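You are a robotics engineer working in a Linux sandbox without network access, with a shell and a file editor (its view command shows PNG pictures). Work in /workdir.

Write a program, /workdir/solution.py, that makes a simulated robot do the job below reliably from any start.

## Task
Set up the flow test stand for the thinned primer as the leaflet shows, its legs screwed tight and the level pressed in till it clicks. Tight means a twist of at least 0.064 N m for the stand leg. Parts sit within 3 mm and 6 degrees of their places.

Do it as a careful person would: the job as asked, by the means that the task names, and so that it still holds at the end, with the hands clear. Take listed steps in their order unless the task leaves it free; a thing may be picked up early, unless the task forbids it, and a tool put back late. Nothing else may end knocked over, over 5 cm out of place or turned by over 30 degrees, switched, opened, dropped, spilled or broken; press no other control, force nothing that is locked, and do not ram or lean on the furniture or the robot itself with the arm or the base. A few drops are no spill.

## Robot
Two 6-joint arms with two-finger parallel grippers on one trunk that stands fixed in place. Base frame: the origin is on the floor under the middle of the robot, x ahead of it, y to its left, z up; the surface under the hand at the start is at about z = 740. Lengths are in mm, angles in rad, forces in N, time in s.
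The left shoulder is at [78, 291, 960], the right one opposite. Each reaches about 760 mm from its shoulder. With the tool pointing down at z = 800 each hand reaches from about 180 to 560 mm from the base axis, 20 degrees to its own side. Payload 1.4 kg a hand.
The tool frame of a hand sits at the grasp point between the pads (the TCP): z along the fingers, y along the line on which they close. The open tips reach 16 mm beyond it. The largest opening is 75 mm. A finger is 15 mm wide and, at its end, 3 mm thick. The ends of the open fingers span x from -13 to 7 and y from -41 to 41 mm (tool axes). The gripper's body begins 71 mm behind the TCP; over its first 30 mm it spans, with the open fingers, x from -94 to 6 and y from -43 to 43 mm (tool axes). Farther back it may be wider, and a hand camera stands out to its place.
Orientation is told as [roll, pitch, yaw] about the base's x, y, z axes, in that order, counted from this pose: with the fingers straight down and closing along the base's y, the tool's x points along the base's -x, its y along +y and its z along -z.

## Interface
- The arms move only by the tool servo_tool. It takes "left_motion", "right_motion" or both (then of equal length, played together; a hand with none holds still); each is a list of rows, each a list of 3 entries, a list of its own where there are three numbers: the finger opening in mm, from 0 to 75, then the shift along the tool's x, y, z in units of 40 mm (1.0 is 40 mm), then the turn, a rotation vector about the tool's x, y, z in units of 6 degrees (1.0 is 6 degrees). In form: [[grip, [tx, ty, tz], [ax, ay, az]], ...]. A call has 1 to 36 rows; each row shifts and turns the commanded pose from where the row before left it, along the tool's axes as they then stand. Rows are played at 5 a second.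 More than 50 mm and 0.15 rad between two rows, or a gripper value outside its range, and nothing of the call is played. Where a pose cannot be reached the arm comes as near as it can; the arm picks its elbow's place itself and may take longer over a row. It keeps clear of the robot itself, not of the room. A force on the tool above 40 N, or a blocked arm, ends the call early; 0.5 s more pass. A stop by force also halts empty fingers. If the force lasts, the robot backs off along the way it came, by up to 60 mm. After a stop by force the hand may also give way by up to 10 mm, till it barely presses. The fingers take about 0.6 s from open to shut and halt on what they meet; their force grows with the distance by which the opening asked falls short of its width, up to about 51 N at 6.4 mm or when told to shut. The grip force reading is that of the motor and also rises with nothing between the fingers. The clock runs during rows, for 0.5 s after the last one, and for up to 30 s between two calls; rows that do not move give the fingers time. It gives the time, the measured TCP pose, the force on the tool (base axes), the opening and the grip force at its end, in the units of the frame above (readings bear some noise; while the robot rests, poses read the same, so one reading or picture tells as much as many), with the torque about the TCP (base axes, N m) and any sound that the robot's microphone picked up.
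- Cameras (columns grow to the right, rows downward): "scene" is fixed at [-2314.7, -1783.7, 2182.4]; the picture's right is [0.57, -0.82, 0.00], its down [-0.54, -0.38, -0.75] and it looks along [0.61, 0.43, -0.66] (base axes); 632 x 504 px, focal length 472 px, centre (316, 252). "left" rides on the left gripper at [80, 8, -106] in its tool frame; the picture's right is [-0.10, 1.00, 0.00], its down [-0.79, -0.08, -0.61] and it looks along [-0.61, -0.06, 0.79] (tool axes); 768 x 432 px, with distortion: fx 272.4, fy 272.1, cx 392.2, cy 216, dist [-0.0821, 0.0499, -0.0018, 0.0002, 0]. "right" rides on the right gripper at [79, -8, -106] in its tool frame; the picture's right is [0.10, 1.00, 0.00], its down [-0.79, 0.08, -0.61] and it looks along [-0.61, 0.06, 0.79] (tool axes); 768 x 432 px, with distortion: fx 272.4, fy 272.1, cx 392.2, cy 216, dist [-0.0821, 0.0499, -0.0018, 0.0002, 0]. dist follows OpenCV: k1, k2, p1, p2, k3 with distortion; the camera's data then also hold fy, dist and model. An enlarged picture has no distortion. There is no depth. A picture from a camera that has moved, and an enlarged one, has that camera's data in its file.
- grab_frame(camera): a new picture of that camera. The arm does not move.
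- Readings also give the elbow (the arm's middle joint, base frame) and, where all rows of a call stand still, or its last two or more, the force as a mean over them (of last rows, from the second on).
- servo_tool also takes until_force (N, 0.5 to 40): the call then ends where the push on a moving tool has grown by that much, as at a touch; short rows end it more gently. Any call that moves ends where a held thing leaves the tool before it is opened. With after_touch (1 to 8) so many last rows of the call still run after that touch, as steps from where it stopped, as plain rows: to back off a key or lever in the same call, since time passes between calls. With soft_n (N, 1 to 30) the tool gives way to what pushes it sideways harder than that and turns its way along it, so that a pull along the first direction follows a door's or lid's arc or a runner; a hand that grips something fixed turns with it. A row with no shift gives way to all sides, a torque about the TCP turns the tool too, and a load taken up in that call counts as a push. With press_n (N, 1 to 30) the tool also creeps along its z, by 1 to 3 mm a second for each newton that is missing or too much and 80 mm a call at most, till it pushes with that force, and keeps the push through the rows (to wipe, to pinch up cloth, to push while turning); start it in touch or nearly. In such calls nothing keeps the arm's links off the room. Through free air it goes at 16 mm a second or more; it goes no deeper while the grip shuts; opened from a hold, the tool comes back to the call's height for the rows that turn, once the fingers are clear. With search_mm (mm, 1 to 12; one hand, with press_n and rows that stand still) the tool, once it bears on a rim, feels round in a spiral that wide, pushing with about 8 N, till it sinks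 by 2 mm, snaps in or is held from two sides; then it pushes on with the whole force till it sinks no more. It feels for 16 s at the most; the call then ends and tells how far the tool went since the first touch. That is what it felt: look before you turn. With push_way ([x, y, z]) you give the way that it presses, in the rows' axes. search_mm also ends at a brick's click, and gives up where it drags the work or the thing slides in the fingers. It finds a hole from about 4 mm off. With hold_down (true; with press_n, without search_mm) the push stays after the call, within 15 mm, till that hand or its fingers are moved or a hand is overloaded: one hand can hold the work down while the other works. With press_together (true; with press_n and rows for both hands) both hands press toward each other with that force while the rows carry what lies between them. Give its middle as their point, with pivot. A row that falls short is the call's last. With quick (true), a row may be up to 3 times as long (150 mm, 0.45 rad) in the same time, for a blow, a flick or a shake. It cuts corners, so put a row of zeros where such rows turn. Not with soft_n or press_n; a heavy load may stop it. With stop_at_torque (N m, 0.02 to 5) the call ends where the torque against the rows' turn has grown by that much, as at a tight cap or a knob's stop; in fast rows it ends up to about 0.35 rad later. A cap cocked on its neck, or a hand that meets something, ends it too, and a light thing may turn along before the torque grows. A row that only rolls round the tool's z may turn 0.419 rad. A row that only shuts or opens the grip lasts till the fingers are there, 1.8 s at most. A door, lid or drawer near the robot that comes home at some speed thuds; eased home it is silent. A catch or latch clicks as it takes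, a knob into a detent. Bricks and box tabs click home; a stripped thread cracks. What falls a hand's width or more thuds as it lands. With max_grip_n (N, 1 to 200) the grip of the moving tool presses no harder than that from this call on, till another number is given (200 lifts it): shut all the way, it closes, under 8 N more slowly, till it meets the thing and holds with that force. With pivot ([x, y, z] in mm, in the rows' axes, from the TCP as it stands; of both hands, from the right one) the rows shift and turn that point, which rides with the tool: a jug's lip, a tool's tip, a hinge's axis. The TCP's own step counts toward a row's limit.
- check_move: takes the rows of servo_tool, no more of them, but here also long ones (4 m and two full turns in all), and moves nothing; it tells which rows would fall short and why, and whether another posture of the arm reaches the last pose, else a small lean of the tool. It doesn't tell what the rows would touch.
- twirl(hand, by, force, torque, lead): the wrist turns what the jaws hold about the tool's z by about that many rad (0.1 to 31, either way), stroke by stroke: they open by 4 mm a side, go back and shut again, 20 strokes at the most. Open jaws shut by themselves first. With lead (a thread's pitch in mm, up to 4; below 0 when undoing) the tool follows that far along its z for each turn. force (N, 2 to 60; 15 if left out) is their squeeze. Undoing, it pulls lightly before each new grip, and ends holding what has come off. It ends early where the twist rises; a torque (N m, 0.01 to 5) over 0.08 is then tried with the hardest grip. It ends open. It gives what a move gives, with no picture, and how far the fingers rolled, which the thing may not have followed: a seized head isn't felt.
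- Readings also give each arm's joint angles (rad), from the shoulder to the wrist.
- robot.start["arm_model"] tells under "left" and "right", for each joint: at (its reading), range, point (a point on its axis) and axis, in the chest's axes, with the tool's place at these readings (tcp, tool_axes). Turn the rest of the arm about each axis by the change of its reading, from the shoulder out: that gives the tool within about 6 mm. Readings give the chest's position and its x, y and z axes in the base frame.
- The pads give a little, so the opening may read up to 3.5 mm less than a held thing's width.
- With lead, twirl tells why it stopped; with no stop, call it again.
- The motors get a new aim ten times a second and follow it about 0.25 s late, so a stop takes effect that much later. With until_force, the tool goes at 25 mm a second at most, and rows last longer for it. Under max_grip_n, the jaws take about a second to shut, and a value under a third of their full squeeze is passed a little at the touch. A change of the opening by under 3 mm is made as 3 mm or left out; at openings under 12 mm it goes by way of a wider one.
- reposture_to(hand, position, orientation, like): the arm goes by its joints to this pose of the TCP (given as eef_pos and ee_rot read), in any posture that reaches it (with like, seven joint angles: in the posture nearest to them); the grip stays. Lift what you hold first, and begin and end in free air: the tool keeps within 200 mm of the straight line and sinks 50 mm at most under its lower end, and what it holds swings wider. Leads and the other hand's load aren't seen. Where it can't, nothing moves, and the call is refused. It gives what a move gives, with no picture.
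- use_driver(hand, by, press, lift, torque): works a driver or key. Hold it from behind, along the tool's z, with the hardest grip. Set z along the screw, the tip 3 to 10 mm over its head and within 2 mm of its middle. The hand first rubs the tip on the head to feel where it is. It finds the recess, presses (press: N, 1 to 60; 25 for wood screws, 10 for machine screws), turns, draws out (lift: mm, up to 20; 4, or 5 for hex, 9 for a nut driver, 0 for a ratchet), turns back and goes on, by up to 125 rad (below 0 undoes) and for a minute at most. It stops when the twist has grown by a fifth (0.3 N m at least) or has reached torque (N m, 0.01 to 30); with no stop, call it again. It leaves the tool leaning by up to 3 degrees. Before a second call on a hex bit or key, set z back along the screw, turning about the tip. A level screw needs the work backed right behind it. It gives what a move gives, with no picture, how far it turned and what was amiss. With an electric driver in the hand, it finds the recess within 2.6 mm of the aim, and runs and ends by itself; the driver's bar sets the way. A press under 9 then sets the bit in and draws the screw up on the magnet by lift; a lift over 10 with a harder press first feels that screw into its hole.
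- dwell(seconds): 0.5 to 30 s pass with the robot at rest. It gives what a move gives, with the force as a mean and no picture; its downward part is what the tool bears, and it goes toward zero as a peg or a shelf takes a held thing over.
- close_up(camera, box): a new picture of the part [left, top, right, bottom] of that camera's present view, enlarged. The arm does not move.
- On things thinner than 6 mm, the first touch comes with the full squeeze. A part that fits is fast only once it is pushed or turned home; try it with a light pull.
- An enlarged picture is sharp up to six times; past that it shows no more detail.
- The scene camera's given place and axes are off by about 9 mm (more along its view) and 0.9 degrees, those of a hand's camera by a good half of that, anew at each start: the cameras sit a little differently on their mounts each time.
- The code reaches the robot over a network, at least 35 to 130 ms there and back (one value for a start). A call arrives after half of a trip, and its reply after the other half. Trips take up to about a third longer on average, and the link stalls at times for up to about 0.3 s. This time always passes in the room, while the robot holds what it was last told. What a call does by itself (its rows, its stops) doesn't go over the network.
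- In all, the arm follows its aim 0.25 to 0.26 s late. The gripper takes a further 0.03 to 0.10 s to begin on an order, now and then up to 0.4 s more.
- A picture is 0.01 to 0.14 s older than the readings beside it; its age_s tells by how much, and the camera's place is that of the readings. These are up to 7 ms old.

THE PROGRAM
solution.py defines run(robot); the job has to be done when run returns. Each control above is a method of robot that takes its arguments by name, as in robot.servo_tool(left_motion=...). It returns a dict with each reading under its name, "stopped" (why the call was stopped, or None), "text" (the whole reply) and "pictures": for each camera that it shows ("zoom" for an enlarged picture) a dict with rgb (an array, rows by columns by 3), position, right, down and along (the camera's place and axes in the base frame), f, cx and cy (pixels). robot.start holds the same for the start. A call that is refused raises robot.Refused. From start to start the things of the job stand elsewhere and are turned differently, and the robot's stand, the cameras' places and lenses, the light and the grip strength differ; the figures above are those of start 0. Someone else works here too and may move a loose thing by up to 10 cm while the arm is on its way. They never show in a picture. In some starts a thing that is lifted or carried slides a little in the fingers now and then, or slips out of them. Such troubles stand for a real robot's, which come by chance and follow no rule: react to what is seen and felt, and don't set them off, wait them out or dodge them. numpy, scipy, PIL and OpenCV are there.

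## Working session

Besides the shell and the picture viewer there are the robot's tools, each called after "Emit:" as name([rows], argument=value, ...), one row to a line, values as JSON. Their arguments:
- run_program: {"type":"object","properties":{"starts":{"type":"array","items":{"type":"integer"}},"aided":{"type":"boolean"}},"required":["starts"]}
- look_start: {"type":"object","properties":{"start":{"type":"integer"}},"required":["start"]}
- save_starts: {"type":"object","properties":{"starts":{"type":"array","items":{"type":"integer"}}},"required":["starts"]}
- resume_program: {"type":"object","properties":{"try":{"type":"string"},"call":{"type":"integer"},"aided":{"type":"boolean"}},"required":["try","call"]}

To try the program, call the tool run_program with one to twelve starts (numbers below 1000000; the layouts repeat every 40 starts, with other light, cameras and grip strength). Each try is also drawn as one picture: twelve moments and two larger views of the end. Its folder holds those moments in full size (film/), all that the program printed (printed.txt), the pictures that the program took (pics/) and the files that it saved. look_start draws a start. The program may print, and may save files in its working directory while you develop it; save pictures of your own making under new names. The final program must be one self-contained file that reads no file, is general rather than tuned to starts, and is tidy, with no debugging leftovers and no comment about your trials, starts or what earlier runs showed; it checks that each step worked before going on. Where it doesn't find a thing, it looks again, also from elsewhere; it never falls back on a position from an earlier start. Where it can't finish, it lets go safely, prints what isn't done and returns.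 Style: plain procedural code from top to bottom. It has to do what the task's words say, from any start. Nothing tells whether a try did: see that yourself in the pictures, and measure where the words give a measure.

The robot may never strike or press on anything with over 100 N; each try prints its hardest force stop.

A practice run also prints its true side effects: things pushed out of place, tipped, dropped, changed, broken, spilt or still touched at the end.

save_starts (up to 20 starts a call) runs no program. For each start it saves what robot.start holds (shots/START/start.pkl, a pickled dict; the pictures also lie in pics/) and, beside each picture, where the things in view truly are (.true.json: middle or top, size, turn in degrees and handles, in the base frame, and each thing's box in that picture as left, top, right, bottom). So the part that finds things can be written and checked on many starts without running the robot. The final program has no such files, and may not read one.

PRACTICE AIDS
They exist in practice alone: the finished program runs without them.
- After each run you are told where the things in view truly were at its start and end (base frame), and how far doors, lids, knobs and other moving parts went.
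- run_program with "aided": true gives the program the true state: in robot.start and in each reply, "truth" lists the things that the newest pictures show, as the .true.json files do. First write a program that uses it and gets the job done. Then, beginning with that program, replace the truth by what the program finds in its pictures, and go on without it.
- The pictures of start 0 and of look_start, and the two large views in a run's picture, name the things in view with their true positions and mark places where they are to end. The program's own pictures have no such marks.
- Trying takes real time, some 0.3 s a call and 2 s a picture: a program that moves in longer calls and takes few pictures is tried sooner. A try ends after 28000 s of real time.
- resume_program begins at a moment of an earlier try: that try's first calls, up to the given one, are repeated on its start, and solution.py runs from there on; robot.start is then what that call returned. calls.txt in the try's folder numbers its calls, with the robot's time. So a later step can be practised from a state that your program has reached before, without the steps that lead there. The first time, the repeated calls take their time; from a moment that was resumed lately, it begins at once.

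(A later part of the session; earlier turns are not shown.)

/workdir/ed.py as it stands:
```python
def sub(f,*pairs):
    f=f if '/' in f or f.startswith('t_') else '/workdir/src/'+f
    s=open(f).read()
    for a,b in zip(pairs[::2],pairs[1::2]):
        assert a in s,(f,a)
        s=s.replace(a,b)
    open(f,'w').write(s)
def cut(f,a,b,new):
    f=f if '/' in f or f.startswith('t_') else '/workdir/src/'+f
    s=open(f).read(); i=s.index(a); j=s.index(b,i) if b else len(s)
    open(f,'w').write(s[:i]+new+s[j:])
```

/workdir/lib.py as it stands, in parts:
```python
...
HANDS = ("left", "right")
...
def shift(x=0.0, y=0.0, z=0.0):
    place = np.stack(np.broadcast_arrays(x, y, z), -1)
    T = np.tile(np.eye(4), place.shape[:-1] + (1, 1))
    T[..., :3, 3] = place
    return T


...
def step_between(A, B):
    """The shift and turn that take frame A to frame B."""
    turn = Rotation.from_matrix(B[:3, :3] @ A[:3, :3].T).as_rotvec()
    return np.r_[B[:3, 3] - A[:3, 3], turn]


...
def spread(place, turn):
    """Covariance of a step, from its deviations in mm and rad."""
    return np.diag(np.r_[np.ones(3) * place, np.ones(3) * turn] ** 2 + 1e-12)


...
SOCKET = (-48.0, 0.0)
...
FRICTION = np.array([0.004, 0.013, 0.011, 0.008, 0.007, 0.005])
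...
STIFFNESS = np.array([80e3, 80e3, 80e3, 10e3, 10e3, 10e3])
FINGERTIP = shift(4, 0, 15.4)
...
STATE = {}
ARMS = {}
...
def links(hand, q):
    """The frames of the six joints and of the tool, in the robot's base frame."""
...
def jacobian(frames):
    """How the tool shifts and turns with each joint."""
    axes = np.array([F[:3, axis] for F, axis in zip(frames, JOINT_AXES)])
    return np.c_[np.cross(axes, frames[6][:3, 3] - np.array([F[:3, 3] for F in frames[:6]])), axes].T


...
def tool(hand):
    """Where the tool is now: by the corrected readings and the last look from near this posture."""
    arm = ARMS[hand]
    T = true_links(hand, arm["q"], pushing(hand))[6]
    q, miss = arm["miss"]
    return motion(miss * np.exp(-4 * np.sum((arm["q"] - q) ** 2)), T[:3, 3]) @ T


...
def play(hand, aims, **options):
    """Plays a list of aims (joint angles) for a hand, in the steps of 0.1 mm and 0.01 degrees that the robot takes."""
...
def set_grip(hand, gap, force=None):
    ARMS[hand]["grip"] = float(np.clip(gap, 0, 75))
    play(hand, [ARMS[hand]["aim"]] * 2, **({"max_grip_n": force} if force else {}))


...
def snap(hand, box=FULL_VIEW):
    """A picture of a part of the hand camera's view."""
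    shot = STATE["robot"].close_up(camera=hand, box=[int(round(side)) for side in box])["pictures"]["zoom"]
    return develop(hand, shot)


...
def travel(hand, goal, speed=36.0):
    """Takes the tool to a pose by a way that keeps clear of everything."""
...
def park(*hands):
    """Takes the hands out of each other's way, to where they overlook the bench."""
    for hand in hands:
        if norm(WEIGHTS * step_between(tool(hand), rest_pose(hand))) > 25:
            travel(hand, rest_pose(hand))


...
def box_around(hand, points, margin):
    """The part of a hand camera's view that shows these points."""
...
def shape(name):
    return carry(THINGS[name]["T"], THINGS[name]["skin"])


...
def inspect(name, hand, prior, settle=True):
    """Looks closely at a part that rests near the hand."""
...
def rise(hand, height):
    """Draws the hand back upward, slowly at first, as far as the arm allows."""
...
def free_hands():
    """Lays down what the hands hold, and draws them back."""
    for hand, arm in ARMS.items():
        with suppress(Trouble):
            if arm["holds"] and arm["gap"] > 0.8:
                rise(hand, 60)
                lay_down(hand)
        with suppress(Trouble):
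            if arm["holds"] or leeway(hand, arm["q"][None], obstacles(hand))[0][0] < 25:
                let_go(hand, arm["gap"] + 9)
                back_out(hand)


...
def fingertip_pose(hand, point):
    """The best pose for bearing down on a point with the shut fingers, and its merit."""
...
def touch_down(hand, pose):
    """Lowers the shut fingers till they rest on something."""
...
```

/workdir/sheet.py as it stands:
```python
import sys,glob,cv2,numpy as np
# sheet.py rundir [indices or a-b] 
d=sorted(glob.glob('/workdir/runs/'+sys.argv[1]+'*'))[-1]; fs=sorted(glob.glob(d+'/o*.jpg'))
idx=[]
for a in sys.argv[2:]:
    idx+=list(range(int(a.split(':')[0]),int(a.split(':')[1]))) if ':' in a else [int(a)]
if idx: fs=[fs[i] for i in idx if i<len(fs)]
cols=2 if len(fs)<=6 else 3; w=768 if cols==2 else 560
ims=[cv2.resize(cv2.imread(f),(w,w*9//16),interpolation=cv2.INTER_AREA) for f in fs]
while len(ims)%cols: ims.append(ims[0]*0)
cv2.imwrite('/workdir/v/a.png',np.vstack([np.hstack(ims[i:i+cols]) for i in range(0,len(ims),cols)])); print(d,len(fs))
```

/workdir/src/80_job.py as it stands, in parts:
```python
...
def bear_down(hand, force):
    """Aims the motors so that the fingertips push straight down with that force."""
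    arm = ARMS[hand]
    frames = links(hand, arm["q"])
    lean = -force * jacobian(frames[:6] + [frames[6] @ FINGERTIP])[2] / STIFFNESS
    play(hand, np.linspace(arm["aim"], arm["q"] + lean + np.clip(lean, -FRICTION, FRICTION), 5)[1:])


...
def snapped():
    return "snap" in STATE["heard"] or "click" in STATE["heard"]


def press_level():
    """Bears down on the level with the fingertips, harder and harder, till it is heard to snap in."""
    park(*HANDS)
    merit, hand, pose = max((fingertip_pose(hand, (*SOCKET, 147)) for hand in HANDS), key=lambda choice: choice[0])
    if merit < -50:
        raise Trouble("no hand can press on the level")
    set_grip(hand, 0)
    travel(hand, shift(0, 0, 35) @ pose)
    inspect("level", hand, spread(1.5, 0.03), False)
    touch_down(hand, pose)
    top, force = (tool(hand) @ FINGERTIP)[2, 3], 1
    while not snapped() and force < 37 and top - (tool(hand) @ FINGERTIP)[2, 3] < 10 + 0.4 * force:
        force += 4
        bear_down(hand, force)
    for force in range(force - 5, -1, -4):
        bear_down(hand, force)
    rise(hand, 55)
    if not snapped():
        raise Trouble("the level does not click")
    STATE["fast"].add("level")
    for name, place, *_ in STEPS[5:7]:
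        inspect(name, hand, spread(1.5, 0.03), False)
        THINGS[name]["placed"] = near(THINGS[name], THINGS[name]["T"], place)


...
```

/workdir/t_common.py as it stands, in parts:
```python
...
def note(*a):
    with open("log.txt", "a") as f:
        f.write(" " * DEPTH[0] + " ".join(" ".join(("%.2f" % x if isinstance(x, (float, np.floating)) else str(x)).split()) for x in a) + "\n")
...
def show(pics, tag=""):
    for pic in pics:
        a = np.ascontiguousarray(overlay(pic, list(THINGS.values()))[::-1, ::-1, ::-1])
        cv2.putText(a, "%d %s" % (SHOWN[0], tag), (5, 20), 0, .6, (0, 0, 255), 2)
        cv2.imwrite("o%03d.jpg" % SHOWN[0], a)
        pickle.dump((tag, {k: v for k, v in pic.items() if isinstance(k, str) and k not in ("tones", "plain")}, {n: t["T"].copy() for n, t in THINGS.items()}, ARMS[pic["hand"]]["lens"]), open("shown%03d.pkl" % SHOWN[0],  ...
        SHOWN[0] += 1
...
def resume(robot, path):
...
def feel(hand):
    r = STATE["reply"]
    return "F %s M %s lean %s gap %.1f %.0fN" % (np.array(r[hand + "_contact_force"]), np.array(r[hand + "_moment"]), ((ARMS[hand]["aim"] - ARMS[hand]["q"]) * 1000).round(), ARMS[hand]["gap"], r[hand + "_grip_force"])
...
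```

```bash
cd /workdir && grep -E "bear (25|29|33|37|41) " runs/*/log.txt | cut -c1-190 | head -40; echo; for d in runs/*/; do grep -A1 "SOUND snap" $d/log.txt 2>/dev/null | grep -oE "bear [0-9]+" ; done | sort | uniq -c; cat build.py; cat t_drop.py t_dall.py t_quit.py
```

```text
runs/038_start0/log.txt:  bear 25 [-52.74 -2.44 136.08] F [ 1.1 -0.1 25.9] M [ 0. 0.01 -0.01] lean [ 1. 150. 94. 51. 4. 3.] gap 0.0 39N c756 t1220
runs/038_start6/log.txt:  bear 25 [-54.41 0.63 134.8 ] F [-0.6 -1.5 25.2] M [-0.03 -0.03 0.04] lean [ 2. 131. 91. 16. 19. 10.] gap 0.0 45N c659 t1081
runs/038_start6/log.txt:  bear 25 [-54.41 1.68 134.91] F [-0.9 -1.2 25.7] M [-0.06 -0.14 0. ] lean [ 2. 137. 81. 13. 40. 10.] gap 0.0 45N c709 t1143
runs/041_start10/log.txt:  bear 25 [-53.93 1.22 136.76] F [-0.1 -1.6 25.9] M [-0.02 -0.03 -0.02] lean [ 1. 137. 82. 5. 22. 7.] gap 0.0 44N c455 t833
runs/041_start10/log.txt:  bear 29 [-54.45 1.53 132.33] F [ 0.2 -1.4 28.6] M [ 0.02 -0.03 0.01] lean [ 1. 150. 95. 1. 22. 7.] gap 0.0 45N c456 t834
runs/041_start11/log.txt:  bear 25 [-53.59 -0.33 138.45] F [-1.5 0. 25.7] M [-0.09 -0.17 0.01] lean [ 2. 120. 82. -49. 14. 3.] gap 0.0 41N c530 t942
runs/043_start13/log.txt:  bear 25 [-54.43 3.18 136.85] F [ 0.4 -0.1 25.7] M [ 0. -0.02 0.04] lean [ -1. 156. 95. 71. 6. 1.] gap 0.0 42N c502 t910
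runs/043_start14/log.txt:  bear 25 [-55.74 2.25 135.42] F [-0.7 -0.2 26.6] M [ 0.04 -0.02 -0.01] lean [ 0. 140. 91. 37. 1. -1.] gap 0.0 29N c540 t975
runs/045_start27/log.txt:  bear 25 [-53.97 3.82 136.78] F [-2. -0.3 26. ] M [-0.02 -0.03 0.04] lean [ 1. 149. 92. 62. 22. 9.] gap 0.0 34N c555 t974
runs/045_start28/log.txt:  bear 25 [-53.87 -0.76 136.63] F [-1. 1. 26.] M [ 0.01 0.03 -0.03] lean [ 2. 147. 96. 24. -4. -1.] gap 0.0 40N c532 t954

      6 bear 13
      7 bear 17
      2 bear 21
      5 bear 25
      1 bear 29
import glob,sys
# build.py [main file]  -> solution.py ; lib.py holds the library alone
lib=''.join(open(f).read() for f in sorted(glob.glob('/workdir/src/[1-8]*.py')))
open('/workdir/lib.py','w').write(lib)
extra=''.join(open(f).read() for f in sys.argv[1:])
open('/workdir/solution.py','w').write(lib+extra)

RND = np.random.default_rng(int(time.time() * 1000) % 100000)
DROPPED, MOVES = set(), [0]
_follow = follow
def follow(hand, path, speed, free=True):
    holds = ARMS[hand]["holds"]
    if not holds: MOVES[0] = 0
    if holds and holds[0].split()[0] in TO_DROP and holds[0] not in DROPPED:
        MOVES[0] += 1
        if MOVES[0] == 3 or MOVES[0] == 2 and RND.random() < 0.35:
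            rows = paced(hand, path, speed)
            _follow(hand, [rows[RND.integers(len(rows))]] if MOVES[0] == 2 else rows[:1 + RND.integers(len(rows))], speed)
            DROPPED.add(holds[0]); note("DROP", holds[0], where(tool(hand) @ holds[1]), when())
            lose(hand)
            set_grip(hand, ARMS[hand]["gap"] + 4); set_grip(hand, 0)
            raise Trouble("dropped on purpose")
    return _follow(hand, path, speed, free)

TO_DROP = ["stopwatch", "beaker", "cup", "level", "sieve", "ring"]
_find_all = find_all
FAILS = [0]
def find_all():
    try: _find_all()
    except Impasse:
        raise STATE["robot"].Refused("given up")

_find_all = find_all
def find_all():
    try: _find_all()
    except Impasse:
        raise STATE["robot"].Refused("given up")
```

```bash
cd /workdir && ls runs/045_start23 | grep cp_; grep -l "blocked" runs/*/log.txt; tail -20 runs/045_start23/printed.txt; cat pl.py | head -60
```

```text
cp_175.pkl
cp_210.pkl
cp_281.pkl
cp_30.pkl
cp_318.pkl
cp_382.pkl
cp_423.pkl
cp_455.pkl
cp_500.pkl
cp_541.pkl
cp_588.pkl
cp_643.pkl
cp_697.pkl
cp_72.pkl
cp_741.pkl
runs/045_start23/log.txt
runs/045_start25/log.txt

from off import *
def world(s,found=False):
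    pics=restore(s); t=truth(s); STATE['whim']=0
    for h in HANDS:
        ARMS[h]['q']=true_joints(h,rest_pose(h))[0]; ARMS[h]['aim']=ARMS[h]['q'].copy(); ARMS[h]['holds']=None
    for n,k,h in (('stopwatch','stopwatch',9),('beaker','catch beaker',30),('cup','flow cup',33),('sieve','paint sieve',14),('level','bubble level',10.5)):
        if k in t:
            a=t[k]; THINGS[n]=dict(PARTS[n],T=shift(*a['at'])@spin(2,np.radians(a['yaw']+90))@spin(1,np.radians(a['tilt']))@shift(0,0,-h))
    THINGS['ring']=dict(PARTS['ring'],T=shift(10,190,18))
    for i in range(3): THINGS['leg %d'%(i+1)]=dict(PARTS['leg'],T=shift(-150,140+50*i,6))
    if found:
        for n,T in pickle.load(open('/tmp/found%d.pkl'%s,'rb')).items(): THINGS[n]=dict(PARTS[n.split()[0]],T=T)
        for n in LOOSE[1:]: THINGS[n]['T']=settled(THINGS[n],THINGS[n]['T'])
    return pics
def desc(T):
    h = np.arctan2(-T[0, 1], T[1, 1]); M = spin(2, -h) @ T
    return "p%d h%d" % (np.degrees(np.arctan2(M[0, 2], -M[2, 2])), np.degrees(h))
def sim_fetch(n,out):
    t=time.time(); p=any_grip(n); h=p['hand']; P=THINGS[n]; T=P['T']@p['grip']
    ARMS[h].update(holds=(n,inv(p['grip'])),gap=p['width'],q=true_joints(h,backed(T,55))[0]); ARMS[h]['aim']=ARMS[h]['q']
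    G=[]; lib.put=lambda hand,g,l: G.append(g); lay_down(h)
    out.append('FETCH %s %s%d %s roll %d -> %d,%d,%d t%d %.0fs'%(n,h[0],p['width'],desc(T),np.degrees(np.arcsin(T[2,1])),*G[0][:3,3],np.degrees(tilt(G[0])),time.time()-t))
    P['T']=settled(P,G[0]); ARMS[h].update(holds=None,q=true_joints(h,rest_pose(h))[0]); ARMS[h]['aim']=ARMS[h]['q']
def plan_all(names=None):
    out=[]
    try:
      for n in cut_off(): sim_fetch(n,out)
      for n,place,goals,lead in STEPS:
        for k in range(5):
            if names and n not in names: break
            t=time.time(); p=next_move(n,goals); m=n
            if p is None: sim_fetch(hindrance(n,goals),out); continue
            out.append('%s %s%d %s%s'%(m,p['hand'][0],p['width'],desc(THINGS[m]['T']@p['grip']),' > '+desc(p['goal']@p['grip']).split()[0]*int(tilt(THINGS[m]['T'])>.3) if p['final'] else ' VIA %d,%d t%d'%(*p['goal'][:2,3],np.degrees(tilt(p['goal']))))+(' %.0fs'%(time.time()-t) if time.time()-t>5 else ''))
            THINGS[m]['T']=p['goal']
            if p['final']: break
        THINGS[n].update(T=place,placed=True)
    except Trouble as e: out.append('FAIL %s'%e)
    return [o.replace(' > ',' ') for o in out]
if __name__=='__main__':
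  for s in map(int,sys.argv[1:]):
    world(s,True); print(s,' | '.join(plan_all()),flush=True)
```

```bash
cd /workdir && cat > t_press.py <<'EOF'

def lean_for(hand, force, share):
    arm = ARMS[hand]
    frames = links(hand, arm["q"])
    tip = frames[6] @ FINGERTIP
    way = (tip - frames[3])[:3, 3]
    way = np.r_[share * way[:2] / norm(way[:2]), -1]
    lean = force * way @ jacobian(frames[:6] + [tip])[:3] / STIFFNESS
    return lean + np.clip(lean, -FRICTION, FRICTION)
def run(robot):
    resume(robot, "045_start23/cp_541.pkl")
    for hand, share in (("left", 0.25), ("left", 0.0), ("right", 0.15), ("right", 0.35)):
        park(*HANDS)
        merit, hand, pose = fingertip_pose(hand, (*SOCKET, 147))
        set_grip(hand, 0)
        travel(hand, shift(0, 0, 35) @ pose)
        inspect("level", hand, spread(1.5, 0.03), False)
        touch_down(hand, pose)
        arm = ARMS[hand]
        note("share", share)
        try:
            for force in range(5, 38, 2 if share == 0 else 4):
                aim = arm["q"] + lean_for(hand, force, share)
                play(hand, np.linspace(arm["aim"], aim, 5)[1:])
                err = step_between(links(hand, arm["q"])[6], links(hand, arm["aim"])[6])
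                note("bear", force, (tool(hand) @ FINGERTIP)[:3, 3], feel(hand), "err", norm(err[:3]), norm(err[3:]))
                if force in (5, 17, 25, 33): show([snap(hand, box_around(hand, shape("level"), 25))], "f%d" % force)
            for force in range(force - 5, -1, -4):
                play(hand, np.linspace(arm["aim"], arm["q"] + lean_for(hand, force, share), 5)[1:])
        except Trouble as why:
            err = step_between(links(hand, arm["q"])[6], links(hand, aim)[6])
            note("stopped", force, why, (tool(hand) @ FINGERTIP)[:3, 3], feel(hand), "err", norm(err[:3]), norm(err[3:]))
            note(STATE["reply"]["text"][:1500])
        rise(hand, 55)
EOF
python3 build.py t_common.py t_press.py
```

```text
(no output)
```

Emit:
resume_program(try="045_start23", call=541)

```text
start 23: the program ran to its end; ended at 1110 s after 134 calls; force stops 0; side effects: none; picture: runs/046_start23/film.png
truly, at the start (base frame, mm): catch beaker middle [400.0, 39.0, 770.0], turned -26.0 degrees; cup ring middle [590.0, 190.0, 763.0], turned -90.0 degrees; flow cup middle [647.0, -171.0, 773.0], turned 11.0 degrees; paint sieve middle [479.0, -186.0, 758.0], turned 179.0 degrees; stopwatch middle [472.0, -60.0, 749.0], turned -175.0 degrees; stand leg middle [430.0, 240.0, 808.0], turned -90.0 degrees; stand leg middle [430.0, 190.0, 808.0], turned -90.0 degrees; stand leg middle [430.0, 140.0, 808.0], turned -90.0 degrees; bubble level middle [483.0, -379.0, 750.0], turned 175.0 degrees; nozzle seal middle [425.0, -460.0, 757.0], turned -90.0 degrees; air cap middle [500.0, -455.0, 767.0], turned -90.0 degrees; valve stem middle [425.0, -530.0, 773.0], turned -90.0 degrees; air filter middle [585.0, -475.0, 767.0], turned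 -90.0 degrees; air baffle middle [500.0, -525.0, 752.0], turned -90.0 degrees
truly, at the end (base frame, mm): catch beaker middle [581.0, 1.0, 782.0], turned 0.0 degrees; cup ring middle [581.0, 0.0, 868.0], turned -90.0 degrees; flow cup middle [647.0, -171.0, 773.0], turned 11.0 degrees; paint sieve middle [479.0, -186.0, 758.0], turned 179.0 degrees; stopwatch middle [584.0, -104.0, 761.0], turned -90.0 degrees; stand leg middle [557.0, 49.0, 814.0], turned -105.0 degrees; stand leg middle [557.0, -49.0, 814.0], turned -120.0 degrees; stand leg middle [634.0, 0.0, 814.0], turned -105.0 degrees; bubble level middle [533.0, 0.0, 875.0], turned -125.0 degrees; leaflet middle [809.0, -135.0, 873.0], turned -88.0 degrees
```

```bash
cd /workdir && W=1200 ./lg 046_start23; python3 sheet.py 046_start23 0:16
```

```text
/workdir/runs/046_start23
inspect level [0.64] (-46.7 -1.3 125.0 t0 h0) moved [ 1.3 -1.3 -0.5 -0.2 -0.2 -0. ] pic 0
touch left p35 h-29 [-47.55 -0.98 146.8 ] F [-1.6 1.8 4.6] M [ 0. 0.02 -0.03] lean [ 7. 32. 9. 7. 1. 1.] gap 0.0 40N c562 t967
share 0.25
bear 5 [-50.66 -0.38 143.41] F [-3. 1.3 6.5] M [ 0.03 -0.03 0. ] lean [ 2. 46. 20. 32. 5. -1.] gap 0.0 40N err 37.69 0.10
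bear 9 [-51.66 -1.1 142.17] F [-2.3 0.9 10.8] M [ 0.02 0. -0.02] lean [ 2. 71. 40. 54. -2. 1.] gap 0.0 40N err 62.54 0.17
bear 13 [-52.13 0.37 139.76] F [-1.9 2.4 15.1] M [0.03 0.03 0.04] lean [ 0. 96. 54. 72. -2. -1.] gap 0.0 40N err 83.06 0.22
bear 17 [-53.24 -0.18 138.22] F [-5.2 2.1 17.5] M [-0.02 -0.02 0.01] lean [ 2. 122. 69. 90. -5. -1.] gap 0.0 40N err 104.95 0.28
bear 21 [-54.22 -0.23 136.45] F [-5.5 2.6 22.7] M [0.04 0.01 0.04] lean [ 2. 151. 77. 113. -4. -1.] gap 0.0 40N err 125.31 0.34
SOUND snap snap c570
bear 25 [-56.33 2.3 127.98] F [-5.4 4.3 25.7] M [ 0.04 -0.07 0. ] lean [ 1. 163. 94. 122. -8. -1.] gap 0.0 40N err 139.17 0.38
stopped 29 the left arm was stopped: stopped in row 4 (left hand): the arm was blocked (hand on something outside); the commanded pose is now the measured one [-51.48 -0.23 140.58] F [-2.2 0.6 6.4] M [ 0.03 -0.03 -0.05] lean [0. 0. 0. 0. 0. 0.] gap 0.0 40N err 177.47 0.47
time: 977.1 left_eef_pos: [525.2, 0.5, 899.4] left_ee_rot: [0.002, -0.619, -0.534] left_contact_force: [-2.2, 0.6, 6.4] left_moment: [0.03, -0.03, -0.05] left_finger_gap: 0.0 left_grip_force: 39.8 left_joint angles: [0.578, 0.749, 0.0, 1.194, 0.579, 1.597, 0.035] left_elbow: [227.0, 191.0, 1154.1] right_eef_pos: [267.3, -276.2, 1031.2] right_ee_rot: [0.014, -0.054, -0.036] right_contact_force: [-0.6, -0.5, -1.0] right_moment: [0.01, -0.03, -0.02] right_finger_gap: 29.7 right_grip_force: 0.1 right_joint angles: [0.084, -0.106, 0.0, 1.714, 1.478, 1.564, 0.12] right_elbow: [52.0, -301.1, 1222.0] left joints allow a turn about the tool's z of: [2.094, -2.094] chest position: [-0.3, 0.0, 960.0] chest axes: [[1.0, 0.0, 0.0002], [0.0, 1.0, 0.0], [-0.0002, 0.0, 1.0]] stops so far: 1 stopped in row 4 (left hand): the arm was blocked (hand on something outside); the commanded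 pose is now the measured one
inspect level [0.64 0.64] (-46.7 -0.9 124.1 t0 h-0) moved [-0. 0.4 -0.9 0.1 0.3 -0. ] pic 4
touch left p35 h-29 [-47.18 -0.29 146.25] F [-0.5 1.2 2.7] M [0.04 0.03 0.01] lean [-6. 24. 12. -8. -9. -2.] gap 0.0 41N c595 t1007
share 0.00
bear 5 [-50.79 0.92 141.72] F [-1.6 0.9 7.5] M [ 0.04 -0.01 0.01] lean [-1. 45. 26. 54. -2. -1.] gap 0.0 40N err 43.24 0.13
bear 7 [-51.69 0.5 140.7 ] F [0. 0.7 9.3] M [ 0. -0.01 0. ] lean [ 0. 59. 40. 81. -5. -1.] gap 0.0 40N err 60.95 0.18
bear 9 [-52.26 0.6 139.79] F [-0.8 -1.2 12.3] M [ 0.01 -0.06 0. ] lean [ 1. 74. 48. 102. -7. -1.] gap 0.0 40N err 74.62 0.22
bear 11 [-53.22 1.16 138.62] F [-1.5 0.2 13.5] M [ 0.02 -0.06 0.03] lean [ 0. 89. 53. 124. -8. -1.] gap 0.0 40N err 87.47 0.27
bear 13 [-55.18 -0.32 137.67] F [-2. 0.3 14.2] M [-0.02 -0.04 -0.05] lean [ 3. 102. 62. 145. -10. -2.] gap 0.0 41N err 100.78 0.31
bear 15 [-54.49 1.56 137.46] F [-0.1 0.2 17.7] M [-0.01 -0.05 0.02] lean [ -1. 115. 74. 163. -9. -2.] gap 0.0 40N err 114.44 0.35
bear 17 [-56.68 0.02 135.76] F [ 0.5 0.1 19.4] M [-0.01 -0.05 -0.01] lean [ 2. 126. 83. 182. -12. -4.] gap 0.0 40N err 125.73 0.39
bear 19 [-56.49 2.51 134.1 ] F [ 0.6 0.5 21.4] M [ 0.01 -0.09 0.05] lean [ -2. 143. 83. 206. -12. -2.] gap 0.0 40N err 137.54 0.43
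stopped 21 the left arm was stopped: stopped in row 4 (left hand): the arm was blocked (hand on something outside); the commanded pose is now the measured one [-51.66 -1. 141.56] F [-1.3 0.5 5.1] M [0.05 0.01 0. ] lean [0. 0. 0. 0. 0. 0.] gap 0.0 40N err 161.46 0.51
time: 1020.9 left_eef_pos: [525.3, -0.4, 900.0] left_ee_rot: [0.014, -0.613, -0.548] left_contact_force: [-1.3, 0.5, 5.1] left_moment: [0.05, 0.01, 0.0] left_finger_gap: 0.0 left_grip_force: 40.3 left_joint angles: [0.581, 0.757, 0.0, 1.173, 0.599, 1.604, 0.028] left_elbow: [228.1, 189.0, 1152.1] right_eef_pos: [267.2, -276.2, 1031.1] right_ee_rot: [0.014, -0.054, -0.037] right_contact_force: [0.9, 0.4, 0.2] right_moment: [-0.01, 0.0, -0.02] right_finger_gap: 29.7 right_grip_force: 0.0 right_joint angles: [0.084, -0.106, 0.0, 1.716, 1.478, 1.564, 0.12] right_elbow: [52.0, -301.1, 1222.0] left joints allow a turn about the tool's z of: [2.094, -2.094] chest position: [-0.3, 0.0, 960.0] chest axes: [[1.0, 0.0, 0.0002], [0.0, 1.0, 0.0], [-0.0002, 0.0, 1.0]] stops so far: 2 stopped in row 4 (left hand): the arm was blocked (hand on something outside); the commanded pose is now the measured one
inspect level [0.64 0.57] (-47.2 0.1 124.3 t1 h0) moved [-0.5 1. 0.2 0.5 0.3 0. ] pic 7
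touch right p35 h29 [-45.86 0.34 146.47] F [1. 0.9 2.7] M [ 0.03 -0.03 0.01] lean [ 3. 12. 16. 15. -3. 2.] gap 0.0 14N c629 t1053
share 0.15
bear 5 [-46.51 0.61 145.33] F [-2.8 -1.3 4.7] M [0.02 0. 0. ] lean [ 1. 44. 31. 36. -1. 1.] gap 0.0 14N err 41.14 0.11
bear 9 [-50.19 -0.58 141.32] F [-1.9 -0.2 9.5] M [-0.02 0.03 -0.04] lean [-0. 68. 45. 46. -4. 0.] gap 0.0 14N err 60.33 0.16
bear 13 [-50.74 -0.36 140.31] F [-2.4 -1.6 16.1] M [-0.02 -0.05 -0.03] lean [ 0. 97. 60. 77. -8. -2.] gap 0.0 15N err 84.88 0.23
bear 17 [-51.62 -0.16 139.19] F [-3.6 -2.1 19.4] M [-0.01 -0.01 0.03] lean [ -0. 122. 76. 95. -8. -1.] gap 0.0 14N err 106.13 0.29
bear 21 [-51.92 -1.1 138.04] F [-4. -2.5 22.6] M [-0.01 -0.05 -0.03] lean [ 1. 145. 96. 108. -7. -4.] gap 0.0 15N err 126.78 0.35
bear 25 [-54. -2.87 130.93] F [-4.2 -1.6 26.3] M [ 0. -0.1 -0.01] lean [ 1. 166. 101. 129. -9. -2.] gap 0.0 15N err 140.50 0.40
stopped 29 the right arm was stopped: stopped in row 4 (right hand): the arm was blocked (hand on something outside); the commanded pose is now the measured one [-50.34 1.41 141.49] F [-1. -0.5 5.6] M [0.03 0. 0.01] lean [0. 0. 0. 0. 0. 0.] gap 0.0 14N err 175.69 0.49
time: 1063.0 left_eef_pos: [277.9, 269.0, 1031.2] left_ee_rot: [0.017, -0.091, -0.035] left_contact_force: [0.1, 0.6, 0.5] left_moment: [-0.02, -0.02, -0.01] left_finger_gap: 0.0 left_grip_force: 39.7 left_joint angles: [0.141, -0.093, 0.0, 1.698, 1.449, 1.597, 0.105] left_elbow: [56.3, 301.0, 1223.0] right_eef_pos: [528.7, -7.1, 891.9] right_ee_rot: [0.024, -0.538, 0.521] right_contact_force: [-1.0, -0.5, 5.6] right_moment: [0.03, 0.0, 0.01] right_finger_gap: 0.0 right_grip_force: 14.0 right_joint angles: [0.553, 0.834, 0.0, 1.042, 0.728, 1.562, 0.026] right_elbow: [242.9, -187.0, 1137.1] right joints allow a turn about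 the tool's z of: [2.094, -2.094] chest position: [-0.2, 0.0, 960.0] chest axes: [[1.0, 0.0, 0.0002], [0.0, 1.0, 0.0], [-0.0002, 0.0, 1.0]] stops so far: 3 stopped in row 4 (right hand): the arm was blocked (hand on something outside); the commanded pose is now the measured one
inspect level [0.57 0.57] (-47.3 0.2 124.5 t1 h0) moved [-0.1 0.2 0.2 -0.2 0.1 0. ] pic 11
touch right p35 h29 [-46.89 0.97 146. ] F [-0.9 0. 3.1] M [0.02 0.04 0.02] lean [ -2. 30. 20. -11. -5. -3.] gap 0.0 14N c663 t1095
share 0.35
bear 5 [-46.32 -0.27 145.57] F [-3.2 -2.1 4.2] M [-0.02 -0.01 -0.02] lean [ 1. 45. 27. 6. -2. -1.] gap 0.0 14N err 34.84 0.08
bear 9 [-48.24 -0.18 143.63] F [-3.7 -2. 7.8] M [-0.02 -0.02 -0.03] lean [ 1. 67. 41. 5. -7. -1.] gap 0.0 15N err 52.16 0.11
bear 13 [-51.79 1.47 140.32] F [-5.1 -3.2 13.1] M [-0.02 0.02 -0.05] lean [-0. 90. 55. 1. -7. -1.] gap 0.0 15N err 68.41 0.15
bear 17 [-51.91 0.95 139.6 ] F [-5.1 -2.5 18.6] M [-0.02 0.01 -0.02] lean [ 3. 122. 58. 6. -6. -1.] gap 0.0 14N err 87.10 0.19
bear 21 [-52.21 0.85 138.77] F [-8.7 -4.2 21.6] M [-0.01 -0.02 -0.01] lean [ 4. 144. 75. 2. -6. -1.] gap 0.0 14N err 104.70 0.22
bear 25 [-52.55 0.66 136.41] F [-7.5 -4.7 24.8] M [-0.05 -0.01 0.02] lean [ 3. 168. 85. 3. 2. -2.] gap 0.0 14N err 120.44 0.26
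stopped 29 the right arm was stopped: stopped in row 4 (right hand): the arm was blocked (hand on something outside); the commanded pose is now the measured one [-51.8 2.14 141.78] F [-1.5 -0.1 5.9] M [-0.04 -0.02 0. ] lean [0. 0. 0. 0. 0. 0.] gap 0.0 14N err 144.65 0.30
time: 1105.8 left_eef_pos: [277.9, 269.0, 1031.3] left_ee_rot: [0.017, -0.091, -0.035] left_contact_force: [0.1, -0.1, 0.2] left_moment: [0.0, -0.02, 0.01] left_finger_gap: 0.0 left_grip_force: 40.4 left_joint angles: [0.141, -0.093, 0.0, 1.696, 1.449, 1.597, 0.105] left_elbow: [56.3, 301.0, 1223.0] right_eef_pos: [527.4, -6.8, 892.3] right_ee_rot: [0.033, -0.53, 0.513] right_contact_force: [-1.5, -0.1, 5.9] right_moment: [-0.04, -0.02, 0.0] right_finger_gap: 0.0 right_grip_force: 14.3 right_joint angles: [0.553, 0.838, 0.0, 1.031, 0.74, 1.559, 0.035] right_elbow: [244.1, -186.1, 1136.9] right joints allow a turn about the tool's z of: [2.094, -2.094] chest position: [-0.1, -0.1, 960.1] chest axes: [[1.0, 0.0, 0.0002], [0.0, 1.0, 0.0], [-0.0002, 0.0, 1.0]] stops so far: 4 stopped in row 4 (right hand): the arm was blocked (hand on something outside); the commanded pose is now the measured one
/workdir/runs/046_start23 15
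```

```bash
cd /workdir && cat > t_press.py <<'EOF'

def lean_for(hand, force, share):
    arm = ARMS[hand]
    frames = links(hand, arm["q"])
    tip = frames[6] @ FINGERTIP
    way = (tip - frames[3])[:3, 3]
    way = np.r_[share * way[:2] / norm(way[:2]), -1]
    lean = force * way @ jacobian(frames[:6] + [tip])[:3] / STIFFNESS
    return lean + np.clip(lean, -FRICTION, FRICTION), way
def run(robot):
    resume(robot, "045_start23/cp_541.pkl")
    for hand, share, mode in (("left", 0.3, "press"), ("left", 0.3, "jump"), ("left", 0.3, "press0")):
        park(*HANDS)
        merit, hand, pose = fingertip_pose(hand, (*SOCKET, 147))
        set_grip(hand, 0)
        travel(hand, shift(0, 0, 35) @ pose)
        inspect("level", hand, spread(1.5, 0.03), False)
        touch_down(hand, pose)
        arm = ARMS[hand]
        note("share", share, mode)
        try:
            for force in range(5, 22 if mode != "press0" else 6, 4):
                aim = arm["q"] + lean_for(hand, force, share)[0]
                play(hand, np.linspace(arm["aim"], aim, 5)[1:])
                err = step_between(links(hand, arm["q"])[6], links(hand, arm["aim"])[6])
                note("bear", force, (tool(hand) @ FINGERTIP)[:3, 3], feel(hand), "err", norm(err[:3]), norm(err[3:]))
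            if mode == "jump":
                aim = arm["q"] + lean_for(hand, 40, share)[0]
                play(hand, [aim], quick=True)
                note("jumped", (tool(hand) @ FINGERTIP)[:3, 3], feel(hand))
            else:
                for k in range(2):
                    way = links(hand, arm["aim"])[6][:3, :3].T @ lean_for(hand, 1, share)[1]
                    play(hand, [arm["aim"]] * 20, press_n=30, push_way=(way / norm(way)).tolist())
                    note("pressed", (tool(hand) @ FINGERTIP)[:3, 3], feel(hand))
                    note(STATE["reply"]["text"][:1500])
                    show([snap(hand, box_around(hand, shape("level"), 25))], "pressed")
                    play(hand, [arm["aim"]] * 3)
                    note("after", (tool(hand) @ FINGERTIP)[:3, 3], feel(hand))
            for force in range(force - 5, -1, -4):
                play(hand, np.linspace(arm["aim"], arm["q"] + lean_for(hand, force, share)[0], 5)[1:])
                note("ease", force, (tool(hand) @ FINGERTIP)[:3, 3], feel(hand))
        except Trouble as why:
            note("stopped", force, why, (tool(hand) @ FINGERTIP)[:3, 3], feel(hand))
            note(STATE["reply"]["text"][:1500])
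        rise(hand, 55)
EOF
python3 build.py t_common.py t_press.py
```

```text
(no output)
```

Emit:
resume_program(try="045_start23", call=541)

```text
start 23: the program ran to its end; ended at 1039 s after 69 calls; force stops 1, the hardest at 40 N; side effects: none; picture: runs/047_start23/film.png
truly, at the start (base frame, mm): catch beaker middle [400.0, 39.0, 770.0], turned -26.0 degrees; cup ring middle [590.0, 190.0, 763.0], turned -90.0 degrees; flow cup middle [647.0, -171.0, 773.0], turned 11.0 degrees; paint sieve middle [479.0, -186.0, 758.0], turned 179.0 degrees; stopwatch middle [472.0, -60.0, 749.0], turned -175.0 degrees; stand leg middle [430.0, 240.0, 808.0], turned -90.0 degrees; stand leg middle [430.0, 190.0, 808.0], turned -90.0 degrees; stand leg middle [430.0, 140.0, 808.0], turned -90.0 degrees; bubble level middle [483.0, -379.0, 750.0], turned 175.0 degrees; nozzle seal middle [425.0, -460.0, 757.0], turned -90.0 degrees; air cap middle [500.0, -455.0, 767.0], turned -90.0 degrees; valve stem middle [425.0, -530.0, 773.0], turned -90.0 degrees; air filter middle [585.0, -475.0, 767.0], turned -90.0 degrees; air baffle middle [500.0, -525.0, 752.0], turned -90.0 degrees
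truly, at the end (base frame, mm): catch beaker middle [581.0, 1.0, 782.0], turned 0.0 degrees; cup ring middle [580.0, 1.0, 868.0], turned -90.0 degrees; flow cup middle [647.0, -171.0, 773.0], turned 11.0 degrees; paint sieve middle [479.0, -186.0, 758.0], turned 179.0 degrees; stopwatch middle [584.0, -104.0, 761.0], turned -90.0 degrees; stand leg middle [557.0, 49.0, 814.0], turned -94.0 degrees; stand leg middle [557.0, -49.0, 814.0], turned -115.0 degrees; stand leg middle [634.0, 0.0, 814.0], turned -93.0 degrees; bubble level middle [532.0, 0.0, 875.0], turned -123.0 degrees; leaflet middle [809.0, -135.0, 873.0], turned -88.0 degrees; nozzle seal middle [425.0, -460.0, 757.0], turned -90.0 degrees; air cap middle [500.0, -455.0, 767.0], turned -90.0 degrees; valve stem middle [425.0, -530.0, 773.0], turned -90.0 degrees; air baffle middle [500.0, -525.0, 752.0], turned -90.0 degrees; valve spring middle [425.0, -595.0, 764.0], turned -90.0 degrees
```

```bash
cd /workdir && W=1500 ./lg 047_start23 | sed 's/right_eef_pos.*chest axes//' 
```

```text
/workdir/runs/047_start23
inspect level [0.62] (-46.6 -1.3 125.0 t0 h0) moved [ 1.4 -1.3 -0.5 -0.3 -0.4 -0. ] pic 0
touch left p35 h-29 [-47.57 -1.71 147.17] F [-0.2 -0.2 3.3] M [0.02 0.01 0.03] lean [ 5. 22. 10. 8. 5. 3.] gap 0.0 40N c561 t964
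share 0.30 press
bear 5 [-47.93 0.01 145.2 ] F [-2.7 0.5 6.3] M [-0.02 0. -0.02] lean [ 1. 47. 21. 31. 2. -3.] gap 0.0 40N err 37.99 0.10
bear 9 [-50.59 -1.06 142.42] F [-3.4 0.4 8.4] M [0.01 0.01 0.01] lean [ 2. 69. 39. 40. 1. -1.] gap 0.0 40N err 58.56 0.15
bear 13 [-51.24 -0.77 140.63] F [-2.9 0.6 14.9] M [0.01 0.07 0.02] lean [ 2. 97. 50. 60. -2. -1.] gap 0.0 40N err 80.06 0.21
bear 17 [-52.04 -1.05 138.8 ] F [-4.7 3.5 18.6] M [0.03 0.01 0.03] lean [ 2. 121. 68. 70. -3. -1.] gap 0.0 40N err 100.54 0.26
bear 21 [-52.44 -0.56 137.66] F [-6.4 3.1 22.9] M [0.07 0.02 0. ] lean [ 2. 149. 78. 85. -4. -1.] gap 0.0 40N err 120.89 0.31
SOUND snap stops so far: 1 stopped in row 19 (left hand): the arm snap c567
stopped 21 the left arm was stopped: stopped in row 19 (left hand): the arm was blocked (hand on something outside); the commanded pose is now the measured one [-50.88 -0.73 141.05] F [-2.2 0.4 6.4] M [ 0.03 0.04 -0.01] lean [0. 0. 0. 0. 0. 0.] gap 0.0 40N
time: 975.5 left_eef_pos: [526.1, -0.2, 899.8] left_ee_rot: [0.002, -0.599, -0.538] left_contact_force: [-2.2, 0.4, 6.4] left_mean force: [-8.5, 5.31, 25.6] left_moment: [0.03, 0.04, -0.01] left_finger_gap: 0.0 left_grip_force: 40.0 left_joint angles: [0.576, 0.773, 0.0, 1.141, 0.628, 1.593, 0.031] left_elbow: [230.9, 189.1, 1149.0] : [[1.0, 0.0, 0.0002], [0.0, 1.0, 0.0], [-0.0002, 0.0, 1.0]] heard: snap stops so far: 1 stopped in row 19 (left hand): the arm was blocked (hand on something outside); the commanded pose is now the measured one
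inspect level [0.62 0.64] (-46.6 -1.1 124.0 t0 h-0) moved [ 0. 0.3 -1. 0.1 0.2 -0. ] pic 1
touch left p35 h-29 [-48.05 -0.83 146.21] F [-2.1 1.2 3. ] M [0.01 0. 0.02] lean [ 4. 11. 11. -7. -4. -4.] gap 0.0 40N c584 t1000
share 0.30 jump
bear 5 [-48.75 -0.4 144.85] F [-0.9 0.6 7. ] M [0.01 0.01 0. ] lean [ 2. 45. 26. 26. -2. -1.] gap 0.0 41N err 38.32 0.10
bear 9 [-52.35 -0.1 139.85] F [-4.3 2. 10.3] M [ 0.05 0.01 -0.02] lean [ 2. 66. 39. 34. 3. -1.] gap 0.0 40N err 55.43 0.14
bear 13 [-52.74 0.27 138.51] F [-5.1 2.4 15.6] M [ 0.02 -0.01 0.01] lean [ 2. 95. 54. 50. -4. 1.] gap 0.0 40N err 78.87 0.20
bear 17 [-53.03 -0.17 137.53] F [-4.7 2.4 20.6] M [ 0.04 0.05 -0.01] lean [ 3. 120. 70. 61. -6. -3.] gap 0.0 40N err 99.35 0.25
bear 21 [-53.55 -0.23 136.26] F [-6.5 3.6 22.9] M [ 0.04 -0.02 0.02] lean [ 3. 145. 83. 71. -7. -2.] gap 0.0 40N err 118.66 0.30
stopped 21 the left arm was stopped: stopped in row 1 (left hand): the arm was blocked (hand on something outside); the commanded pose is now the measured one [-51.99 -0.11 140.35] F [-2.8 1.5 7.3] M [0.03 0.01 0.03] lean [0. 0. 0. 0. 0. 0.] gap 0.0 40N
time: 1008.4 left_eef_pos: [524.8, 0.1, 898.8] left_ee_rot: [0.005, -0.599, -0.538] left_contact_force: [-2.8, 1.5, 7.3] left_moment: [0.03, 0.01, 0.03] left_finger_gap: 0.0 left_grip_force: 39.8 left_joint angles: [0.579, 0.77, 0.0, 1.152, 0.623, 1.6, 0.035] left_elbow: [230.1, 188.9, 1150.0] : [[1.0, 0.0, 0.0002], [0.0, 1.0, 0.0], [-0.0002, 0.0, 1.0]] stops so far: 2 stopped in row 1 (left hand): the arm was blocked (hand on something outside); the commanded pose is now the measured one
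inspect level [0.64 0.64] (-46.8 -1.0 124.1 t0 h-0) moved [-0.1 0.1 0.1 0.1 0.1 0. ] pic 2
touch left p35 h-29 [-46.68 0.41 146.01] F [-0.9 0.6 3.7] M [-0.01 -0.01 0.05] lean [-3. 18. 6. -1. -4. -5.] gap 0.0 40N c607 t1033
share 0.30 press0
stopped 5 the left arm was stopped: stopped in row 1 (left hand): the force on the tool passed its limit at 40 N (the readings are from after the stop); the commanded pose is now the measured one [-39.87 -7.1 159.81] F [ 0.3 0.1 -0.5] M [ 0.01 -0.01 0.02] lean [0. 0. 0. 0. 0. 0.] gap 0.0 0N
time: 1034.6 left_eef_pos: [536.6, -5.8, 918.3] left_ee_rot: [0.009, -0.674, -0.53] left_contact_force: [0.3, 0.1, -0.5] left_moment: [0.01, -0.01, 0.02] left_finger_gap: 0.0 left_grip_force: 0.0 left_joint angles: [0.579, 0.747, 0.0, 1.145, 0.578, 1.609, 0.038] left_elbow: [227.0, 191.0, 1153.9] : [[1.0, 0.0, -0.0001], [0.0, 1.0, 0.0], [0.0001, 0.0, 1.0]] stops so far: 3, the hardest at 40 N stopped in row 1 (left hand): the force on the tool passed its limit at 40 N (the readings are from after the stop); the commanded pose is now the measured one
```

```bash
cd /workdir && python3 - <<'EOF'
from ed import *
sub('src/80_job.py','''    """Aims the motors so that the fingertips push straight down with that force."""
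    arm = ARMS[hand]
    frames = links(hand, arm["q"])
    lean = -force * jacobian(frames[:6] + [frames[6] @ FINGERTIP])[2] / STIFFNESS
''','''    """Aims the motors so that the fingertips push down with that force, and outward as far as the soft wrist needs."""
    arm = ARMS[hand]
    frames = links(hand, arm["q"])
    *out, drop = (frames[6] @ FINGERTIP - frames[3])[:3, 3]
    way = np.r_[np.array(out) * max(1 - 50 / norm(out), 0) / -drop, -1]
    lean = force * way @ jacobian(frames[:6] + [frames[6] @ FINGERTIP])[:3] / STIFFNESS
''','''    while not snapped() and force < 37 and top - (tool(hand) @ FINGERTIP)[2, 3] < 10 + 0.4 * force:
        force += 4
        bear_down(hand, force)
    for force in range(force - 5, -1, -4):
        bear_down(hand, force)
''','''    with suppress(Trouble):
        while not snapped() and force < 37 and top - (tool(hand) @ FINGERTIP)[2, 3] < 10 + 0.4 * force:
            force += 4
            bear_down(hand, force)
        for force in range(force - 5, -1, -4):
            bear_down(hand, force)
''')
EOF
W=220 ./lg 043_start19 | head -50; W=220 ./lg 045_start29 | head -50; cat off.py
```

```text
/workdir/runs/043_start19
find_bearings c0 t0
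find_all c8 t8
 search leaflet (266.1 -82.9 0.3 t3 h3) 1s
 search sieve (52.3 -348.4 -1.3 t0 h-0) 2s
 search stopwatch (-170.5 -357.7 -0.3 t1 h25) 2s
 search ring (9.7 190.1 17.5 t1 h0) 1s
 search leg 1 (-149.6 140.7 6.1 t1 h-0) 1s
 search leg 2 (-149.9 190.7 6.3 t1 h-0) 1s
 search leg 3 (-150.1 240.5 6.3 t0 h-0) 1s
 search beaker (-151.9 13.5 2.6 t1 h0) 5s
 search cup (-177.9 -95.0 0.2 t0 h-0) 2s
 search level (122.6 -27.9 1.4 t3 h-0) 6s
placed: []
== checkpoint found c30 t34
 fetch level c30 t34
  take level left 23 p0 h80 grip at [-7. 0. 23.] VIA c32 t65
   inspect level [0.56 0.55] (126.0 -27.1 0.0 t0 h-0) moved [ 2.2 0.3 0. 0. -0. -0. ] pic 2
   TROUBLE in set_grip the left arm was stopped: stopped in row 2 (left hand): the held thing left the tool; the commanded pose is now the measured one c46 t91 
free_hands c46 t91
 back_out left [-3. -0. 36. 2. -6. -3.] [23.96]
find_all c49 t97
 gone: level
  peer [138. -29. 11.] c71 t128
 search level (127.6 -27.4 3.0 t50 h0) 28s
placed: []
== checkpoint found c82 t175
 fetch level c82 t175
 TROUBLE in fetch no hand can get at the level c83 t185 
free_hands c83 t185
find_all c83 t185
placed: []
== checkpoint found c105 t216
 fetch level c105 t216
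 TROUBLE in fetch no hand can get at the level c107 t226 
free_hands c107 t226
find_all c107 t226
placed: []
== checkpoint found c129 t257
 fetch level c129 t257
 TROUBLE in fetch no hand can get at the level c131 t268 
free_hands c131 t268
find_all c131 t268
placed: []
== checkpoint found c153 t299
 fetch level c153 t299
 TROUBLE in fetch no hand can get at the level c155 t309 
free_hands c155 t309
find_all c155 t309
placed: []
/workdir/runs/045_start29
find_bearings c0 t0
find_all c8 t8
 search leaflet (269.8 -21.3 -0.1 t3 h5) 2s
 search sieve (-188.4 -158.0 0.1 t0 h-72) 2s
 search stopwatch (-161.0 -67.6 -0.1 t1 h150) 3s
 search ring (9.9 190.1 17.3 t0 h0) 2s
 search leg 1 (-149.9 140.4 5.5 t0 h-0) 1s
 search leg 2 (-150.5 190.0 5.7 t0 h-0) 1s
 search leg 3 (-150.5 239.9 5.7 t0 h-0) 1s
 search beaker (-150.4 23.5 1.7 t0 h0) 6s
 search cup (-102.2 -356.5 0.2 t0 h-0) 3s
 search level (104.1 -178.9 0.9 t5 h-0) 9s
placed: []
== checkpoint found c30 t34
 fetch level c30 t34
  take level right 22 p45 h14 grip at [-7. -2. 28.] VIA c32 t69
    poor fit level 0.04 (104.8 -181.7 0.5 t5 h-1) pic 2
   TROUBLE in inspect the level is not where it should be c36 t74 
free_hands c36 t74
find_all c36 t74
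 gone: level
  peer [115. -87. 10.] c58 t104
 search level (114.3 -87.3 20.3 t180 h-180) 14s
placed: []
== checkpoint found c69 t137
 fetch level c69 t137
 TROUBLE in fetch no hand can get at the level c70 t150 
free_hands c70 t150
find_all c70 t150
placed: []
== checkpoint found c92 t183
 fetch level c92 t183
 TROUBLE in fetch no hand can get at the level c94 t196 
free_hands c94 t196
find_all c94 t196
placed: []
== checkpoint found c116 t230
 fetch level c116 t230
 TROUBLE in fetch no hand can get at the level c118 t242 
free_hands c118 t242
find_all c118 t242
placed: []
== checkpoint found c140 t276
 fetch level c140 t276
 TROUBLE in fetch no hand can get at the level c142 t289 
free_hands c142 t289
free_hands c142 t289
import sys,pickle,time,glob,json,os
import lib; from lib import *
np.set_printoptions(precision=2,suppress=True,linewidth=220)
def load(s):
    d=pickle.load(open(glob.glob('runs/01[01]_start%d/log.pkl'%s)[0],'rb')); return d
class R: pass
def begin(d):
    R.start=d['start']; wake(R)
def at(l):
    read(l['reply'])
    for h in HANDS: ARMS[h]['aim']=l['aims'][h]
    return develop(l['hand'],l['shot'])
def overlay(pic,things,sc=1,col=(0,255,0),im=None,block=None,gamma=.7):
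    a=cv2.resize((255*(pic['rgb']/255)**gamma).astype(np.uint8),None,fx=sc,fy=sc,interpolation=cv2.INTER_CUBIC) if im is None else im
    E=edges(things,pic,(list(THINGS.values())+in_the_way(pic)+things) if block is None else block,3.0)
    for u in project(pic,E[:,:3])[0]: cv2.circle(a,tuple(np.round(((u+.5)*sc-.5)*16).astype(int)),9,col,-1,cv2.LINE_AA,4)
    return a
def save(ims,cols=2,name='v/a.png',flip=True):
    h=max(a.shape[0] for a in ims); w=max(a.shape[1] for a in ims)
    ims=[np.pad(a[::-1,::-1] if flip else a,((0,h-a.shape[0]),(0,w-a.shape[1]),(0,0))) for a in ims]
    while len(ims)%cols: ims.append(np.zeros_like(ims[0]))
    cv2.imwrite(name,np.vstack([np.hstack(ims[i:i+cols]) for i in range(0,len(ims),cols)])[:,:,::-1])
STARTS=list(range(20))+[44,48,54,57]
def survey(s,verbose=True):
    d=load(s); begin(d); L=d['log']; t=time.time(); out=[]
    for l in L[:2]:
        p=at(l); l0=ARMS[l['hand']]['lens'].copy(); out.append(find_lens(l['hand'],[p]))
    pics=[at(l) for l in L[2:4]]; ok=find_bench(pics); b0=inv(STATE['base'])[:3,3]; pics=[]
    for i,l in enumerate(L[2:]):
        p=at(l); out.append(locate([p],*((5,40) if i<2 else (3,8)))); pics.append(p)
    if verbose: print(s,ok,np.array(out),b0,inv(STATE['base'])[:3,3],np.degrees(step_between(np.eye(4),STATE['base'])[3:]),'faint %.2f'%pics[0]['faint'],'%.1fs'%(time.time()-t))
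    return pics
def fresh():
    for name, solids in (("plate", BASE_PLATE), ("leg tray", LEG_TRAY), ("holders", HOLDER_STRIP), ("gun tray", GUN_TRAY)):
        THINGS[name] = dict(solids=solids, T=np.eye(4), fixed=True, board=True)
    THINGS.update(room=dict(solids=ROOM, T=np.eye(4)), gun=dict(solids=SPRAY_GUN, T=np.eye(4)),rests=dict(solids=RESTS,T=np.eye(4))); STATE.setdefault("first survey",([],[]))
def restore(s):
    pics,st,ar,th=pickle.load(open('/tmp/sv%d.pkl'%s,'rb')); STATE.clear(); STATE.update(shunned=[],fast=set(),lost={},errand=[]); STATE.update(st); ARMS.update(ar); THINGS.clear(); THINGS.update(th); fresh(); return pics
def truth(s):
    out={}; legs=set()
    for f in glob.glob('shots/%d/pics/*.true.json'%(s%40)):
        for t in json.load(open(f))['things']:
            if t['name']=='stand leg': legs.add(tuple(t['centre']))
            else: out[t['name']]=t
    o=np.array(out['cup ring']['centre'])-[10,190,23]
    for t in out.values(): t['at']=np.array(t['centre'])-o
    out['origin']=o
    return out
if __name__=='__main__':
    for s in STARTS:
        pics=survey(s); pickle.dump((pics,{k:v for k,v in STATE.items() if k!='robot'},ARMS,THINGS),open('/tmp/sv%d.pkl'%s,'wb'))

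def load_cp(path):
    st,ar,th=pickle.load(open('runs/'+path,'rb')); STATE.clear(); STATE.update(shunned=[],fast=set(),lost={},errand=[]); STATE.update(st); ARMS.update(ar); THINGS.clear(); THINGS.update(th)
    for n,t in THINGS.items():
        if n.split()[0] in PARTS and 'skin' in t: t.update(PARTS[n.split()[0]])
def set_q(h,T):
    ARMS[h]['q']=true_joints(h,T)[0]; ARMS[h]['aim']=ARMS[h]['q'].copy(); ARMS[h]['miss']=(np.zeros(6),np.zeros(6))
def load_survey(path):
    pics,Ts,lens=pickle.load(open('runs/'+path,'rb'))
    THINGS.clear(); fresh(); STATE.setdefault('whim',0); STATE.update(shunned=[],lost={n:np.zeros(3) for n in LOOSE})
    for n,(T,fixed,placed) in Ts.items():
        if n.split()[0] in PARTS and n!='leg tray': THINGS[n]=dict(PARTS[n.split()[0]],T=T,fixed=fixed,placed=placed)
    for h in HANDS: ARMS[h]=dict(lens=lens[h])
    for pic in pics: pic['tones']=cv2.GaussianBlur(np.sqrt(pic["rgb"].astype(np.float32) + 4), (0, 0), 0.8)
    return pics
```

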